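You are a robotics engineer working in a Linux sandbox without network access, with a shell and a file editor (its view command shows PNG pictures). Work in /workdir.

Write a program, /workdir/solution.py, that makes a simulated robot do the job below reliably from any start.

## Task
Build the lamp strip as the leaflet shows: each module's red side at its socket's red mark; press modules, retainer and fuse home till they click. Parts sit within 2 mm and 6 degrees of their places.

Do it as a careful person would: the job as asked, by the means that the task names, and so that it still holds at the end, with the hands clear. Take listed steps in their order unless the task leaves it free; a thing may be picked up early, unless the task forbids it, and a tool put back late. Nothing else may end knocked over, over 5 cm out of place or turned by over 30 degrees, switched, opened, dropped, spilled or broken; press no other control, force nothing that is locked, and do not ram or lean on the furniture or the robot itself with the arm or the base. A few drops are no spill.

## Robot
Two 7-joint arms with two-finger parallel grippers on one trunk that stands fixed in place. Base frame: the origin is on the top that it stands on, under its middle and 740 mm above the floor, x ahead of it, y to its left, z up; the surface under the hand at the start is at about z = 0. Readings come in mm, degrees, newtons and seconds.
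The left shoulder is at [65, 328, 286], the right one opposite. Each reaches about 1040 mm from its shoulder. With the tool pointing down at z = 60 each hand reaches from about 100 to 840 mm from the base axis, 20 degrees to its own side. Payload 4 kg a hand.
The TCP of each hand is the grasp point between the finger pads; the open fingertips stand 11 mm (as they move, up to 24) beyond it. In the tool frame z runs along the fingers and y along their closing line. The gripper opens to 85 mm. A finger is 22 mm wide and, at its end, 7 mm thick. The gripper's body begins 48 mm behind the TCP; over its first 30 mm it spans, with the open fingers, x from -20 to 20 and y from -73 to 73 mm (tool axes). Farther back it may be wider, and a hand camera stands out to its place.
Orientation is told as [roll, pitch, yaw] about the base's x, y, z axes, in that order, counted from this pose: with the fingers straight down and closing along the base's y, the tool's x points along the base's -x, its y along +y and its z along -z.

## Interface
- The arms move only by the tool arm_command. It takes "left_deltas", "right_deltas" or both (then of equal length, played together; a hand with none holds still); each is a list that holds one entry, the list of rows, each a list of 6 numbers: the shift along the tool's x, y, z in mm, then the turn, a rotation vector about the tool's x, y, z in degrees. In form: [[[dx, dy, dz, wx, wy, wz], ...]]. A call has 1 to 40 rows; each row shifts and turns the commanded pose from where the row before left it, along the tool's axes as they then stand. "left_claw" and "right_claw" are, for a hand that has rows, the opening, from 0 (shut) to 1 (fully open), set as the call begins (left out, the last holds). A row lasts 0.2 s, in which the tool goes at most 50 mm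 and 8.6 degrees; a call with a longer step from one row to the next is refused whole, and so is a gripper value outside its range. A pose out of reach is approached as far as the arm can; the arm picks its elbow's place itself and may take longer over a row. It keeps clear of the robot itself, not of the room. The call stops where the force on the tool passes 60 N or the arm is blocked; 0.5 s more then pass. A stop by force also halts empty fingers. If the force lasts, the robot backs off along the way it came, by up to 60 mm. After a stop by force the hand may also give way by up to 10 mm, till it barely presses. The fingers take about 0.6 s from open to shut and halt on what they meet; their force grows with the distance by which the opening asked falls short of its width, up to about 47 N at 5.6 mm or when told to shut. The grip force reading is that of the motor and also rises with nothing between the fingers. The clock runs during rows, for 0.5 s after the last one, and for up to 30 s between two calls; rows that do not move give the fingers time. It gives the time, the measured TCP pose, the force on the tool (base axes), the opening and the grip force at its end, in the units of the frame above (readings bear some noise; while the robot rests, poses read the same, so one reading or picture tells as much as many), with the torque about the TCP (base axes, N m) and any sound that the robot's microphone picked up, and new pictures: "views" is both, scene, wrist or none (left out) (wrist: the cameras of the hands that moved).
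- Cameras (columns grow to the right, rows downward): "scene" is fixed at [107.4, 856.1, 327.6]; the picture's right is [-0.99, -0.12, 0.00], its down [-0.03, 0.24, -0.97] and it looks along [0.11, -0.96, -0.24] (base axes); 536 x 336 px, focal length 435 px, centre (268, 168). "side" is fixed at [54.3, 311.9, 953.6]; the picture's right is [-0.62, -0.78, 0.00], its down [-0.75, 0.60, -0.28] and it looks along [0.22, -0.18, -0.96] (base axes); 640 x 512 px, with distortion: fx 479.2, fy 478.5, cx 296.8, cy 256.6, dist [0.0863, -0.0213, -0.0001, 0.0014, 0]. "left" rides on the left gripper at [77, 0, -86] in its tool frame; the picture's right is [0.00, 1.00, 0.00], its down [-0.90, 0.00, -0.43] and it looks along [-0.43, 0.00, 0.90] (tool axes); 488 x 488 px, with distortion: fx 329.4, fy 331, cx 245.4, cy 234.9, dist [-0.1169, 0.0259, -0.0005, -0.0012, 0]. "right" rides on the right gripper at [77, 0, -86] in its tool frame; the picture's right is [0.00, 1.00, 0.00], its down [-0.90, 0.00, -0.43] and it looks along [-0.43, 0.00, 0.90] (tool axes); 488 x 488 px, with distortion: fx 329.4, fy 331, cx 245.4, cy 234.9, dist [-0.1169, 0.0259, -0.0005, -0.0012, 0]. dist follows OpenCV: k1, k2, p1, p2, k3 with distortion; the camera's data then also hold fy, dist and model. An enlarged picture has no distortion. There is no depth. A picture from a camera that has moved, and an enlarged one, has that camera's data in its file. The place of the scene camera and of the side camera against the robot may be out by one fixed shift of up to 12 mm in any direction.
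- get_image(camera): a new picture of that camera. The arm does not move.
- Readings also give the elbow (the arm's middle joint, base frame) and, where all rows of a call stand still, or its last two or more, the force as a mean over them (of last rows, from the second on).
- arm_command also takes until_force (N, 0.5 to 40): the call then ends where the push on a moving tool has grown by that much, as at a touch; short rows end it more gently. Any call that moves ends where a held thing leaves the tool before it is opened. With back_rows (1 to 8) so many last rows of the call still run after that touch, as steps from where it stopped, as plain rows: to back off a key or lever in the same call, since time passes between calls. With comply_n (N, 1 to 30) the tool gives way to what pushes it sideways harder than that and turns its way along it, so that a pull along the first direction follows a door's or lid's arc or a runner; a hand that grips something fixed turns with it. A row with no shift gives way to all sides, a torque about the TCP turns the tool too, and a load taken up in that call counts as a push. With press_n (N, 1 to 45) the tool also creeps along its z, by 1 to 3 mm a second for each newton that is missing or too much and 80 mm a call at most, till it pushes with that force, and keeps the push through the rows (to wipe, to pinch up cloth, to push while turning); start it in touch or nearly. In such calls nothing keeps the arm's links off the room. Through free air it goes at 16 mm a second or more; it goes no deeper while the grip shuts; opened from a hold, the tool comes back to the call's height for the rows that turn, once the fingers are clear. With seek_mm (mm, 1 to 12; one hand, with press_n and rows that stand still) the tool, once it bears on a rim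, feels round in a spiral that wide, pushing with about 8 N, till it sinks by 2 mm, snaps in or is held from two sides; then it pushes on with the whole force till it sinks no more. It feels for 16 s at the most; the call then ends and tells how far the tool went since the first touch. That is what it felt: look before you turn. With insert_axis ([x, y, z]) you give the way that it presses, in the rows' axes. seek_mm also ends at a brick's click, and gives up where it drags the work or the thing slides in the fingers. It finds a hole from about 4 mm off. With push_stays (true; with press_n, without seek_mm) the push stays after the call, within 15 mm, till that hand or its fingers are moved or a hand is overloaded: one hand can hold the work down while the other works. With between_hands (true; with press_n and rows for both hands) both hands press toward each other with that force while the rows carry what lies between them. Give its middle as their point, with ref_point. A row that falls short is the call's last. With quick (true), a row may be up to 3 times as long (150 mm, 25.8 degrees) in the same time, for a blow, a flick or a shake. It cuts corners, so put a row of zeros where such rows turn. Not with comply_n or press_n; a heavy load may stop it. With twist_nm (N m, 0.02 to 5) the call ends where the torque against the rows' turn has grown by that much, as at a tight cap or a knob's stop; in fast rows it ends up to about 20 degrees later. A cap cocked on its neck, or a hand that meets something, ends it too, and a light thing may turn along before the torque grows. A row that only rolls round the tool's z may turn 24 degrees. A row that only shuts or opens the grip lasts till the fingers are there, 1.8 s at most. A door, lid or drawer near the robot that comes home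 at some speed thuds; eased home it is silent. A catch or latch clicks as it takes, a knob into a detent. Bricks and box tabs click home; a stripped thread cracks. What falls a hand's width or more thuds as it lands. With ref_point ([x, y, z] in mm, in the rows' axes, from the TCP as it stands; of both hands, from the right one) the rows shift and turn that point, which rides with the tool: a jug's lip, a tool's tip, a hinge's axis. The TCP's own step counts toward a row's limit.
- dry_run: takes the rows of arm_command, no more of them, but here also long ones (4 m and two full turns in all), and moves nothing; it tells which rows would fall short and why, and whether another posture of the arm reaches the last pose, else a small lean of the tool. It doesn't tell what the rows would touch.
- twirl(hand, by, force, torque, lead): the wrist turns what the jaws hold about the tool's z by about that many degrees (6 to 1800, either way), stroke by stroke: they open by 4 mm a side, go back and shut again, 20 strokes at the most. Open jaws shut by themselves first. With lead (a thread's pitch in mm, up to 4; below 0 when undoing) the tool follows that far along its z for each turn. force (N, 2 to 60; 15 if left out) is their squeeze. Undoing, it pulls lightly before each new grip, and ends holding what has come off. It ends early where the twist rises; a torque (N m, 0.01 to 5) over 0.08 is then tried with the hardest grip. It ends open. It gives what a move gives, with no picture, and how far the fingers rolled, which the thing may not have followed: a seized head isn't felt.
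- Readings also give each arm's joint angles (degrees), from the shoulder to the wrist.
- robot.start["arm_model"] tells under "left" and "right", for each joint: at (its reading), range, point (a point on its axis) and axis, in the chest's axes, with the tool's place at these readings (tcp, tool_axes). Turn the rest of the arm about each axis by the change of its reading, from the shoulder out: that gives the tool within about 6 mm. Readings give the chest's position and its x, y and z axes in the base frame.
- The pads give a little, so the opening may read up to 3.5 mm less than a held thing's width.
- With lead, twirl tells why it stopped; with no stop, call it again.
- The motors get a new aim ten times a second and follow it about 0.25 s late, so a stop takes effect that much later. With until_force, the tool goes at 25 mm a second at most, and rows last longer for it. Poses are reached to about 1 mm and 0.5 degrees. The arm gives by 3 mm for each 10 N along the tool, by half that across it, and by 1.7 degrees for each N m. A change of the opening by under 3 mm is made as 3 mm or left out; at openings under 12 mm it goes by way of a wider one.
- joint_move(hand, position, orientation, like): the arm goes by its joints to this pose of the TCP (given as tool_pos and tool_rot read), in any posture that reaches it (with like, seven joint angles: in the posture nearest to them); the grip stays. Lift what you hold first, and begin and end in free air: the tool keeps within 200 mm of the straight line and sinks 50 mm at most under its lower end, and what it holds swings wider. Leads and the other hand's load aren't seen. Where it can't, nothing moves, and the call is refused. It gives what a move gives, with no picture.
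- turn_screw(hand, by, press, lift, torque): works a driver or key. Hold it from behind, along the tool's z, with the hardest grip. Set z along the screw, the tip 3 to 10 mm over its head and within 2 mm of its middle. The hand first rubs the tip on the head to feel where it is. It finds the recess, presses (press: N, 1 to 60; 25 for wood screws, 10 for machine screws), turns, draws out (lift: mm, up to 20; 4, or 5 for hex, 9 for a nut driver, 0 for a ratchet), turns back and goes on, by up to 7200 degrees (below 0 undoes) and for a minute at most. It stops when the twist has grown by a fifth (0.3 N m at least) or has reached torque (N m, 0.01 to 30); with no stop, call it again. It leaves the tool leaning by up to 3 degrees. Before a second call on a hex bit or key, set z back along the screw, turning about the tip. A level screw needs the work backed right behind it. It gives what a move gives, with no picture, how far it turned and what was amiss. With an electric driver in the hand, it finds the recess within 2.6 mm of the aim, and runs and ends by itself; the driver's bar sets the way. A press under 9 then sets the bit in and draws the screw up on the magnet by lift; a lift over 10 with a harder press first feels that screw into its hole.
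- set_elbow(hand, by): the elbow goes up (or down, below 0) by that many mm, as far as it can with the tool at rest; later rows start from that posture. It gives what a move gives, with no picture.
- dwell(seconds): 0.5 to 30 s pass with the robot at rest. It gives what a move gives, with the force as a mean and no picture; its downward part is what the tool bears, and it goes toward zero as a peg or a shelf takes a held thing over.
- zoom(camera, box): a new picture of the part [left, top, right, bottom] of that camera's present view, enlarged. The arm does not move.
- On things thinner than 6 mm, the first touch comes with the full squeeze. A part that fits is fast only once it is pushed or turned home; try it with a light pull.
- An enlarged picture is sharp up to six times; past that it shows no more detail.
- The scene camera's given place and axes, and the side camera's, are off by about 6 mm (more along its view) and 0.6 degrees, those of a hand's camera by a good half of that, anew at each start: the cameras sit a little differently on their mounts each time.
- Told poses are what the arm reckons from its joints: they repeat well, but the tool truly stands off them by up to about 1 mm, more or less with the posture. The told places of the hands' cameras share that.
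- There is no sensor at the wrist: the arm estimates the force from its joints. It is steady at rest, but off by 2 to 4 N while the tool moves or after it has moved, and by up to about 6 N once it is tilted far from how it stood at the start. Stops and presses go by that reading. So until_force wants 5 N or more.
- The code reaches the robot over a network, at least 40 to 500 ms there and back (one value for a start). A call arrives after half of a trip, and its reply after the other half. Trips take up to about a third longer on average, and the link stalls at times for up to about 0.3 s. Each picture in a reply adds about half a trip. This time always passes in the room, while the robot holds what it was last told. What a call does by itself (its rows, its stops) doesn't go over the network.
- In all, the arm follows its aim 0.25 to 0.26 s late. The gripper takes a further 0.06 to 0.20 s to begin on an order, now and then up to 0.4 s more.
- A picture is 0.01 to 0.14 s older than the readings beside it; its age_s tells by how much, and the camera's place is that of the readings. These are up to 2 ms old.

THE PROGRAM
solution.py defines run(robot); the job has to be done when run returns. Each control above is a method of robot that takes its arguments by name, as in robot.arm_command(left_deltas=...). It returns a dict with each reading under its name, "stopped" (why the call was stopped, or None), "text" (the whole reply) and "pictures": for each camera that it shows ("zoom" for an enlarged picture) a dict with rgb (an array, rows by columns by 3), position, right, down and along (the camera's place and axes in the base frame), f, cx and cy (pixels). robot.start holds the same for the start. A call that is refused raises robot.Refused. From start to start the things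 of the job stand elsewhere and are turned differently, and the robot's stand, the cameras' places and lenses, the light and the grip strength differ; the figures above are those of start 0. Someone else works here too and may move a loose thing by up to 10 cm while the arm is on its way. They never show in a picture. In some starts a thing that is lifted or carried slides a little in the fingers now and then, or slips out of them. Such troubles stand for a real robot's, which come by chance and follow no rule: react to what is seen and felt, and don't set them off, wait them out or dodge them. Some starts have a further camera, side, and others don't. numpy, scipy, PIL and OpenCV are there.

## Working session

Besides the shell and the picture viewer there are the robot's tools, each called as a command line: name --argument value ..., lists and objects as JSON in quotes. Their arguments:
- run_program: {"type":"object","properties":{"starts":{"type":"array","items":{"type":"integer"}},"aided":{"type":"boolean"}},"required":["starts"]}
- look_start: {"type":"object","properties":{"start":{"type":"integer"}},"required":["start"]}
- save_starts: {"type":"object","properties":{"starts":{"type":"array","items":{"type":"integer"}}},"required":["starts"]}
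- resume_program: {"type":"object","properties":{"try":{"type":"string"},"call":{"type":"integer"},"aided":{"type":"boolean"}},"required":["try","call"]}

Start 0 reads:
clock: 0.0
left_tool_pos: [410.7, 356.7, 315.3]
left_tool_rot: [0.0, -0.1, 0.1]
left_contact_force: [0.0, 0.0, 0.0]
left_wrist_torque: [0.0, 0.0, 0.0]
left_finger_gap: 85.3
left_grasp_force: 0.1
left_joint angles: [114.3, -40.3, 75.4, 99.7, 38.8, 91.8, 138.2]
left_elbow: [179.1, 569.0, 610.9]
right_tool_pos: [375.1, -27.5, 298.9]
right_tool_rot: [0.0, 0.0, 0.0]
right_contact_force: [0.0, 0.0, 0.0]
right_wrist_torque: [0.0, 0.0, 0.0]
right_finger_gap: 85.3
right_grasp_force: 0.1
right_joint angles: [40.2, 18.5, -4.8, 85.8, 1.6, 75.8, 134.9]
right_elbow: [165.1, -248.1, 685.0]
chest position: [-0.2, -0.0, 285.9]
chest axes: [[1.0, 0.0, 0.0], [0.0, 1.0, 0.0], [0.0, 0.0, 1.0]]
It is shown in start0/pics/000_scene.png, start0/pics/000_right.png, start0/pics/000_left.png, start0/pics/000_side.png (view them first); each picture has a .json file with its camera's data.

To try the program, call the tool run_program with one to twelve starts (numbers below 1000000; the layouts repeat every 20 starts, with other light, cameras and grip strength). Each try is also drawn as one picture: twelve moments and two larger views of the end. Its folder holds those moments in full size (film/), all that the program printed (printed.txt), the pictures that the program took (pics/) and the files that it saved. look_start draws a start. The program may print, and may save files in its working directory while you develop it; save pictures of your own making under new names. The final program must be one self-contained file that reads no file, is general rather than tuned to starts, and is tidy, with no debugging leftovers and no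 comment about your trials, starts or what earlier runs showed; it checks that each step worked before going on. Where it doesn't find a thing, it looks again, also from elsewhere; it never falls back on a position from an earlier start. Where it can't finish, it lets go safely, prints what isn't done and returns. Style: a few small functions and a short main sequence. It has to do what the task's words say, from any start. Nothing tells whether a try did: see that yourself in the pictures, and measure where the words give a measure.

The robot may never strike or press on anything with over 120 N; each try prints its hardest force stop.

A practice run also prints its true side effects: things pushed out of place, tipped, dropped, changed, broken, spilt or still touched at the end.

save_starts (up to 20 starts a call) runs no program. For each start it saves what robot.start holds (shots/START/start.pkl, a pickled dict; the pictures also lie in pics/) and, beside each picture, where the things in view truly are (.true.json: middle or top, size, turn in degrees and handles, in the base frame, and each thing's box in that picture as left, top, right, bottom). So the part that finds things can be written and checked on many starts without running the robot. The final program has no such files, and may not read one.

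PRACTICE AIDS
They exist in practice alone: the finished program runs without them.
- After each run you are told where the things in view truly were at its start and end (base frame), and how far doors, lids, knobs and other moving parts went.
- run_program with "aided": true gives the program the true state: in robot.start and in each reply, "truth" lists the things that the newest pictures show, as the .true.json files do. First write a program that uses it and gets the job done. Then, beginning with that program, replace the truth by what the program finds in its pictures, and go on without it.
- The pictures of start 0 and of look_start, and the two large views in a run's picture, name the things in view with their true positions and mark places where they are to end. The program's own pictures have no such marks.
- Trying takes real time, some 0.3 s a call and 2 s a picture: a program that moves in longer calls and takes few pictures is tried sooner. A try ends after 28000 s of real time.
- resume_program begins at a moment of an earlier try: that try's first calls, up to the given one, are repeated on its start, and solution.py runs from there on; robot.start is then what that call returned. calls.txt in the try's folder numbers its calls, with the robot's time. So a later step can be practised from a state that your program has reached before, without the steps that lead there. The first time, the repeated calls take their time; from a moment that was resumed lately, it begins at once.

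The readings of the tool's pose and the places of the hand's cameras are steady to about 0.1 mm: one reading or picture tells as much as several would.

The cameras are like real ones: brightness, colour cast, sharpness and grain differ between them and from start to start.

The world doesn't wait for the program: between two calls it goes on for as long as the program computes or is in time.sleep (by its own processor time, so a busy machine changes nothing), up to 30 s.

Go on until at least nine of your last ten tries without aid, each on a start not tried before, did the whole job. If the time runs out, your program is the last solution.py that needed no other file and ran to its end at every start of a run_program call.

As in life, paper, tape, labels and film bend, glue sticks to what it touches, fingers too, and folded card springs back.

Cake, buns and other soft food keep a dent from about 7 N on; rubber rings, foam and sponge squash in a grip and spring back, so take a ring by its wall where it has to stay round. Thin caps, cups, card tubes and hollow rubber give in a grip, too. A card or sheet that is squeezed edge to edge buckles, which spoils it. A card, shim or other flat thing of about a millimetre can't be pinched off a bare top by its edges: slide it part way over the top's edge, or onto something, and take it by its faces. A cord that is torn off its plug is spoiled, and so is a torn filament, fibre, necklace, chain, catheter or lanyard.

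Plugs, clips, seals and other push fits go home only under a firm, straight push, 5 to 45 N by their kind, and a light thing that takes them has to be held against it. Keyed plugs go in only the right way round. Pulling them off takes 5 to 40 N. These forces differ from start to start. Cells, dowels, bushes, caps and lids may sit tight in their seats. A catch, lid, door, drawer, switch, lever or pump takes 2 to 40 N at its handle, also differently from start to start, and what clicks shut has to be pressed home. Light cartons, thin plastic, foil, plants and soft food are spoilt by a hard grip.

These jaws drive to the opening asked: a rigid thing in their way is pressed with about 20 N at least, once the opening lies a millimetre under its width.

```bash
cd /workdir; ls -laR . | head -50; cat start0/pics/*.json
```

```text
.:
total 16
drwxr-xr-x  4 agent agent 4096 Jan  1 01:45 .
drwxr-xr-x 22 root  root  4096 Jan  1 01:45 ..
drwxr-xr-x  2 agent agent 4096 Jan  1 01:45 pics
drwxr-xr-x  3 agent agent 4096 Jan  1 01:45 start0

./pics:
total 8
drwxr-xr-x 2 agent agent 4096 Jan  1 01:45 .
drwxr-xr-x 4 agent agent 4096 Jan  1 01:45 ..

./start0:
total 12
drwxr-xr-x 3 agent agent 4096 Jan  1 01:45 .
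drwxr-xr-x 4 agent agent 4096 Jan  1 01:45 ..
drwxr-xr-x 2 agent agent 4096 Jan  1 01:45 pics

./start0/pics:
total 1460
drwxr-xr-x 2 agent agent   4096 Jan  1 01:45 .
drwxr-xr-x 3 agent agent   4096 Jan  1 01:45 ..
-rw-r--r-- 1 agent agent    272 Jan  1  1970 000_left.json
-rw-r--r-- 1 agent agent 350914 Jan  1  1970 000_left.png
-rw-r--r-- 1 agent agent    271 Jan  1  1970 000_right.json
-rw-r--r-- 1 agent agent 375144 Jan  1  1970 000_right.png
-rw-r--r-- 1 agent agent    195 Jan  1  1970 000_scene.json
-rw-r--r-- 1 agent agent 290786 Jan  1  1970 000_scene.png
-rw-r--r-- 1 agent agent    274 Jan  1  1970 000_side.json
-rw-r--r-- 1 agent agent 446813 Jan  1  1970 000_side.png
{"position": [333.8, 357.2, 401.8], "right": [-0.0048, 1.0, 0.0015], "down": [0.9014, 0.0037, 0.4331], "along": [0.4331, 0.0035, -0.9014], "f": 329.4, "cx": 245.4, "cy": 234.9, "fy": 331.0, "dist": [-0.1169, 0.0259, -0.0005, -0.0012, 0], "model": "radial", "age_s": 0.134}{"position": [298.5, -26.4, 384.2], "right": [-0.003, 1.0, 0.0011], "down": [0.9019, 0.0022, 0.4318], "along": [0.4318, 0.0023, -0.9019], "f": 329.4, "cx": 245.4, "cy": 234.9, "fy": 331.0, "dist": [-0.1169, 0.0259, -0.0005, -0.0012, 0], "model": "radial", "age_s": 0.118}{"position": [107.4, 856.1, 327.6], "right": [-0.993, -0.1179, 0.0], "down": [-0.0282, 0.2372, -0.9711], "along": [0.1145, -0.9643, -0.2389], "f": 434.8, "cx": 268.0, "cy": 168.0, "age_s": 0.124}{"position": [54.3, 311.9, 953.6], "right": [-0.6229, -0.7823, 0.0], "down": [-0.7506, 0.5977, -0.2817], "along": [0.2204, -0.1755, -0.9595], "f": 479.2, "cx": 296.8, "cy": 256.6, "fy": 478.5, "dist": [0.0863, -0.0213, -0.0001, 0.0014, 0], "model": "radial", "age_s": 0.118}
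```

View /workdir/start0/pics/000_scene.png

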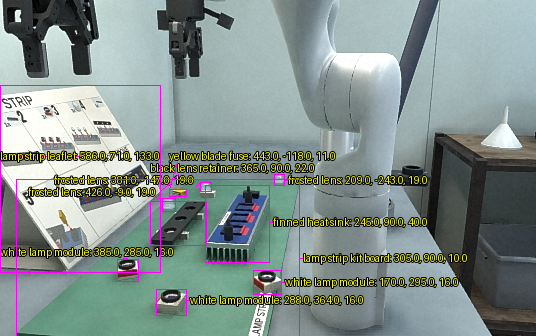

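View /workdir/start0/pics/000_right.png

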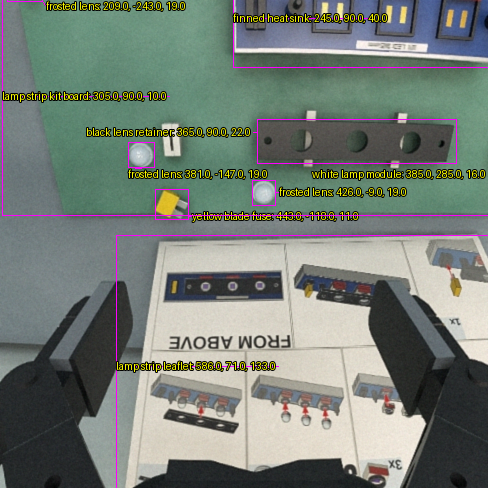

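View /workdir/start0/pics/000_left.png

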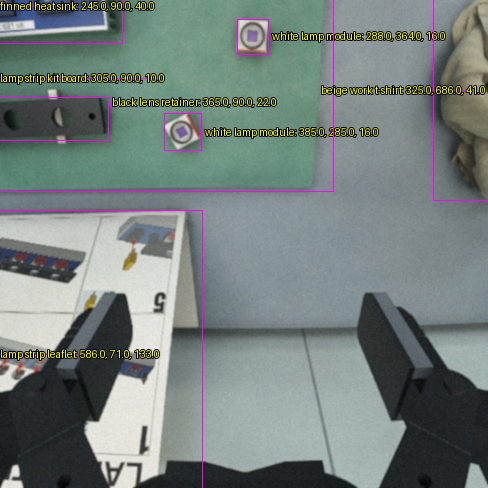

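View /workdir/start0/pics/000_side.png

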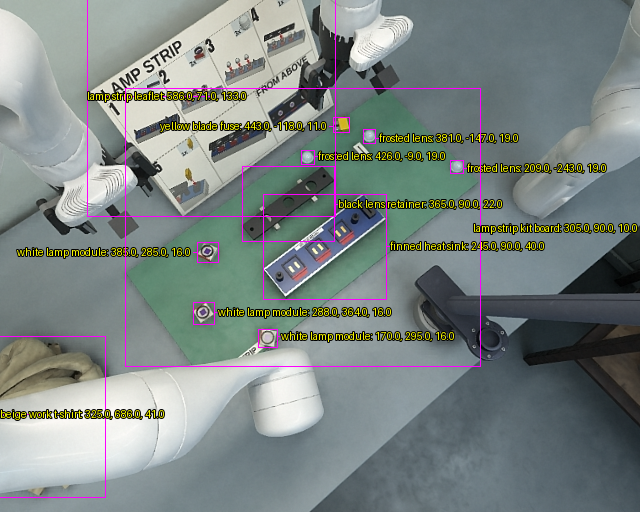

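save_starts --starts '[0,1,2,3,4,5,6,7,8,9,10,11,12,13,14,15,16,17,18,19]'

```text
shots/0: start.pkl, pics/000_scene.true.json, pics/000_right.true.json, pics/000_left.true.json, pics/000_side.true.json
shots/1: start.pkl, pics/000_scene.true.json, pics/000_right.true.json, pics/000_left.true.json, pics/000_side.true.json
shots/2: start.pkl, pics/000_scene.true.json, pics/000_right.true.json, pics/000_left.true.json, pics/000_side.true.json
shots/3: start.pkl, pics/000_scene.true.json, pics/000_right.true.json, pics/000_left.true.json, pics/000_side.true.json
shots/4: start.pkl, pics/000_scene.true.json, pics/000_right.true.json, pics/000_left.true.json, pics/000_side.true.json
shots/5: start.pkl, pics/000_scene.true.json, pics/000_right.true.json, pics/000_left.true.json, pics/000_side.true.json
shots/6: start.pkl, pics/000_scene.true.json, pics/000_right.true.json, pics/000_left.true.json, pics/000_side.true.json
shots/7: start.pkl, pics/000_scene.true.json, pics/000_right.true.json, pics/000_left.true.json, pics/000_side.true.json
shots/8: start.pkl, pics/000_scene.true.json, pics/000_right.true.json, pics/000_left.true.json, pics/000_side.true.json
shots/9: start.pkl, pics/000_scene.true.json, pics/000_right.true.json, pics/000_left.true.json, pics/000_side.true.json
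shots/10: start.pkl, pics/000_scene.true.json, pics/000_right.true.json, pics/000_left.true.json, pics/000_side.true.json
shots/11: start.pkl, pics/000_scene.true.json, pics/000_right.true.json, pics/000_left.true.json, pics/000_side.true.json
shots/12: start.pkl, pics/000_scene.true.json, pics/000_right.true.json, pics/000_left.true.json, pics/000_side.true.json
shots/13: start.pkl, pics/000_scene.true.json, pics/000_right.true.json, pics/000_left.true.json, pics/000_side.true.json
shots/14: start.pkl, pics/000_scene.true.json, pics/000_right.true.json, pics/000_left.true.json, pics/000_side.true.json
shots/15: start.pkl, pics/000_scene.true.json, pics/000_right.true.json, pics/000_left.true.json, pics/000_side.true.json
shots/16: start.pkl, pics/000_scene.true.json, pics/000_right.true.json, pics/000_left.true.json, pics/000_side.true.json
shots/17: start.pkl, pics/000_scene.true.json, pics/000_right.true.json, pics/000_left.true.json, pics/000_side.true.json
shots/18: start.pkl, pics/000_scene.true.json, pics/000_right.true.json, pics/000_left.true.json, pics/000_side.true.json
shots/19: start.pkl, pics/000_scene.true.json, pics/000_right.true.json, pics/000_left.true.json, pics/000_side.true.json
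```

```bash
cd /workdir; ls -R shots | head -40; cat shots/0/pics/*side.true.json; nproc; free -g; python3 -c "import cv2, scipy, numpy; print(cv2.__version__, scipy.__version__, numpy.__version__)"
```

```text
shots:
0
1
10
11
12
13
14
15
16
17
18
19
2
3
4
5
6
7
8
9

shots/0:
pics
start.pkl

shots/0/pics:
000_left.json
000_left.png
000_left.true.json
000_right.json
000_right.png
000_right.true.json
000_scene.json
000_scene.png
000_scene.true.json
000_side.json
000_side.png
000_side.true.json

{"time_s": 0.0, "things": [{"name": "finned heat sink", "centre": [245.0, 90.0, 40.0], "size": [260.0, 72.0, 68.0], "yaw": -90.0, "tilt": 0, "foot_top_z": [6.0, 74.0], "box": [263, 194, 386, 299]}, {"name": "frosted lens", "centre": [209.0, -243.0, 19.0], "size": [27.0, 27.0, 25.0], "yaw": 52.0, "tilt": 0, "foot_top_z": [6.0, 31.0], "box": [450, 160, 463, 173]}, {"name": "frosted lens", "centre": [381.0, -147.0, 19.0], "size": [27.0, 27.0, 25.0], "yaw": 8.0, "tilt": 0, "foot_top_z": [6.0, 31.0], "box": [363, 129, 375, 143]}, {"name": "frosted lens", "centre": [426.0, -9.0, 19.0], "size": [27.0, 27.0, 25.0], "yaw": -58.0, "tilt": 0, "foot_top_z": [6.0, 31.0], "box": [301, 150, 314, 164]}, {"name": "white lamp module", "centre": [170.0, 295.0, 16.0], "size": [30.0, 30.0, 20.0], "yaw": 132.0, "tilt": 0, "foot_top_z": [6.0, 27.0], "box": [258, 329, 277, 347]}, {"name": "white lamp module", "centre": [288.0, 364.0, 16.0], "size": [30.0, 30.0, 20.0], "yaw": 86.0, "tilt": 0, "foot_top_z": [6.0, 27.0], "box": [193, 302, 214, 324]}, {"name": "white lamp module", "centre": [385.0, 285.0, 16.0], "size": [30.0, 30.0, 20.0], "yaw": -154.0, "tilt": 0, "foot_top_z": [6.0, 27.0], "box": [197, 242, 218, 262]}, {"name": "black lens retainer", "centre": [365.0, 90.0, 22.0], "size": [214.0, 40.0, 8.0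], "yaw": -90.0, "tilt": 0, "foot_top_z": [18.0, 26.0], "box": [242, 166, 334, 241]}, {"name": "yellow blade fuse", "centre": [443.0, -118.0, 11.0], "size": [9.0, 29.0, 32.0], "yaw": 47.0, "tilt": 90, "foot_top_z": [6.0, 15.0], "box": [333, 117, 349, 132]}, {"name": "lamp strip leaflet", "centre": [586.0, 71.0, 133.0], "size": [420.0, 193.0, 265.0], "yaw": -89.0, "tilt": 0, "foot_top_z": [0.0, 265.0], "box": [87, -19, 335, 216]}, {"name": "lamp strip kit board", "centre": [305.0, 90.0, 10.0], "size": [700.0, 300.0, 19.0], "yaw": -90.0, "tilt": 0, "foot_top_z": [0.0, 19.0], "box": [125, 88, 480, 366]}, {"name": "beige work t-shirt", "centre": [325.0, 686.0, 41.0], "corners": [[465.0, 684.0, 2.0], [330.0, 805.0, 7.0], [185.0, 728.0, 13.0], [311.0, 573.0, 29.0]], "top_z": 141.0, "own_corners": [[189.0, 730.0, 2.0], [325.0, 705.0, 1.0], [239.0, 609.0, 3.0], [255.0, 765.0, 1.0]], "lies_open": 0.13, "neck": [464.0, 677.0, 9.0], "box": [-19, 336, 105, 497]}]}2
               total        used        free      shared  buff/cache   available
Mem:               3           0           3           0           0           3
Swap:              0           0           0
4.12.0 1.16.1 2.3.5
```

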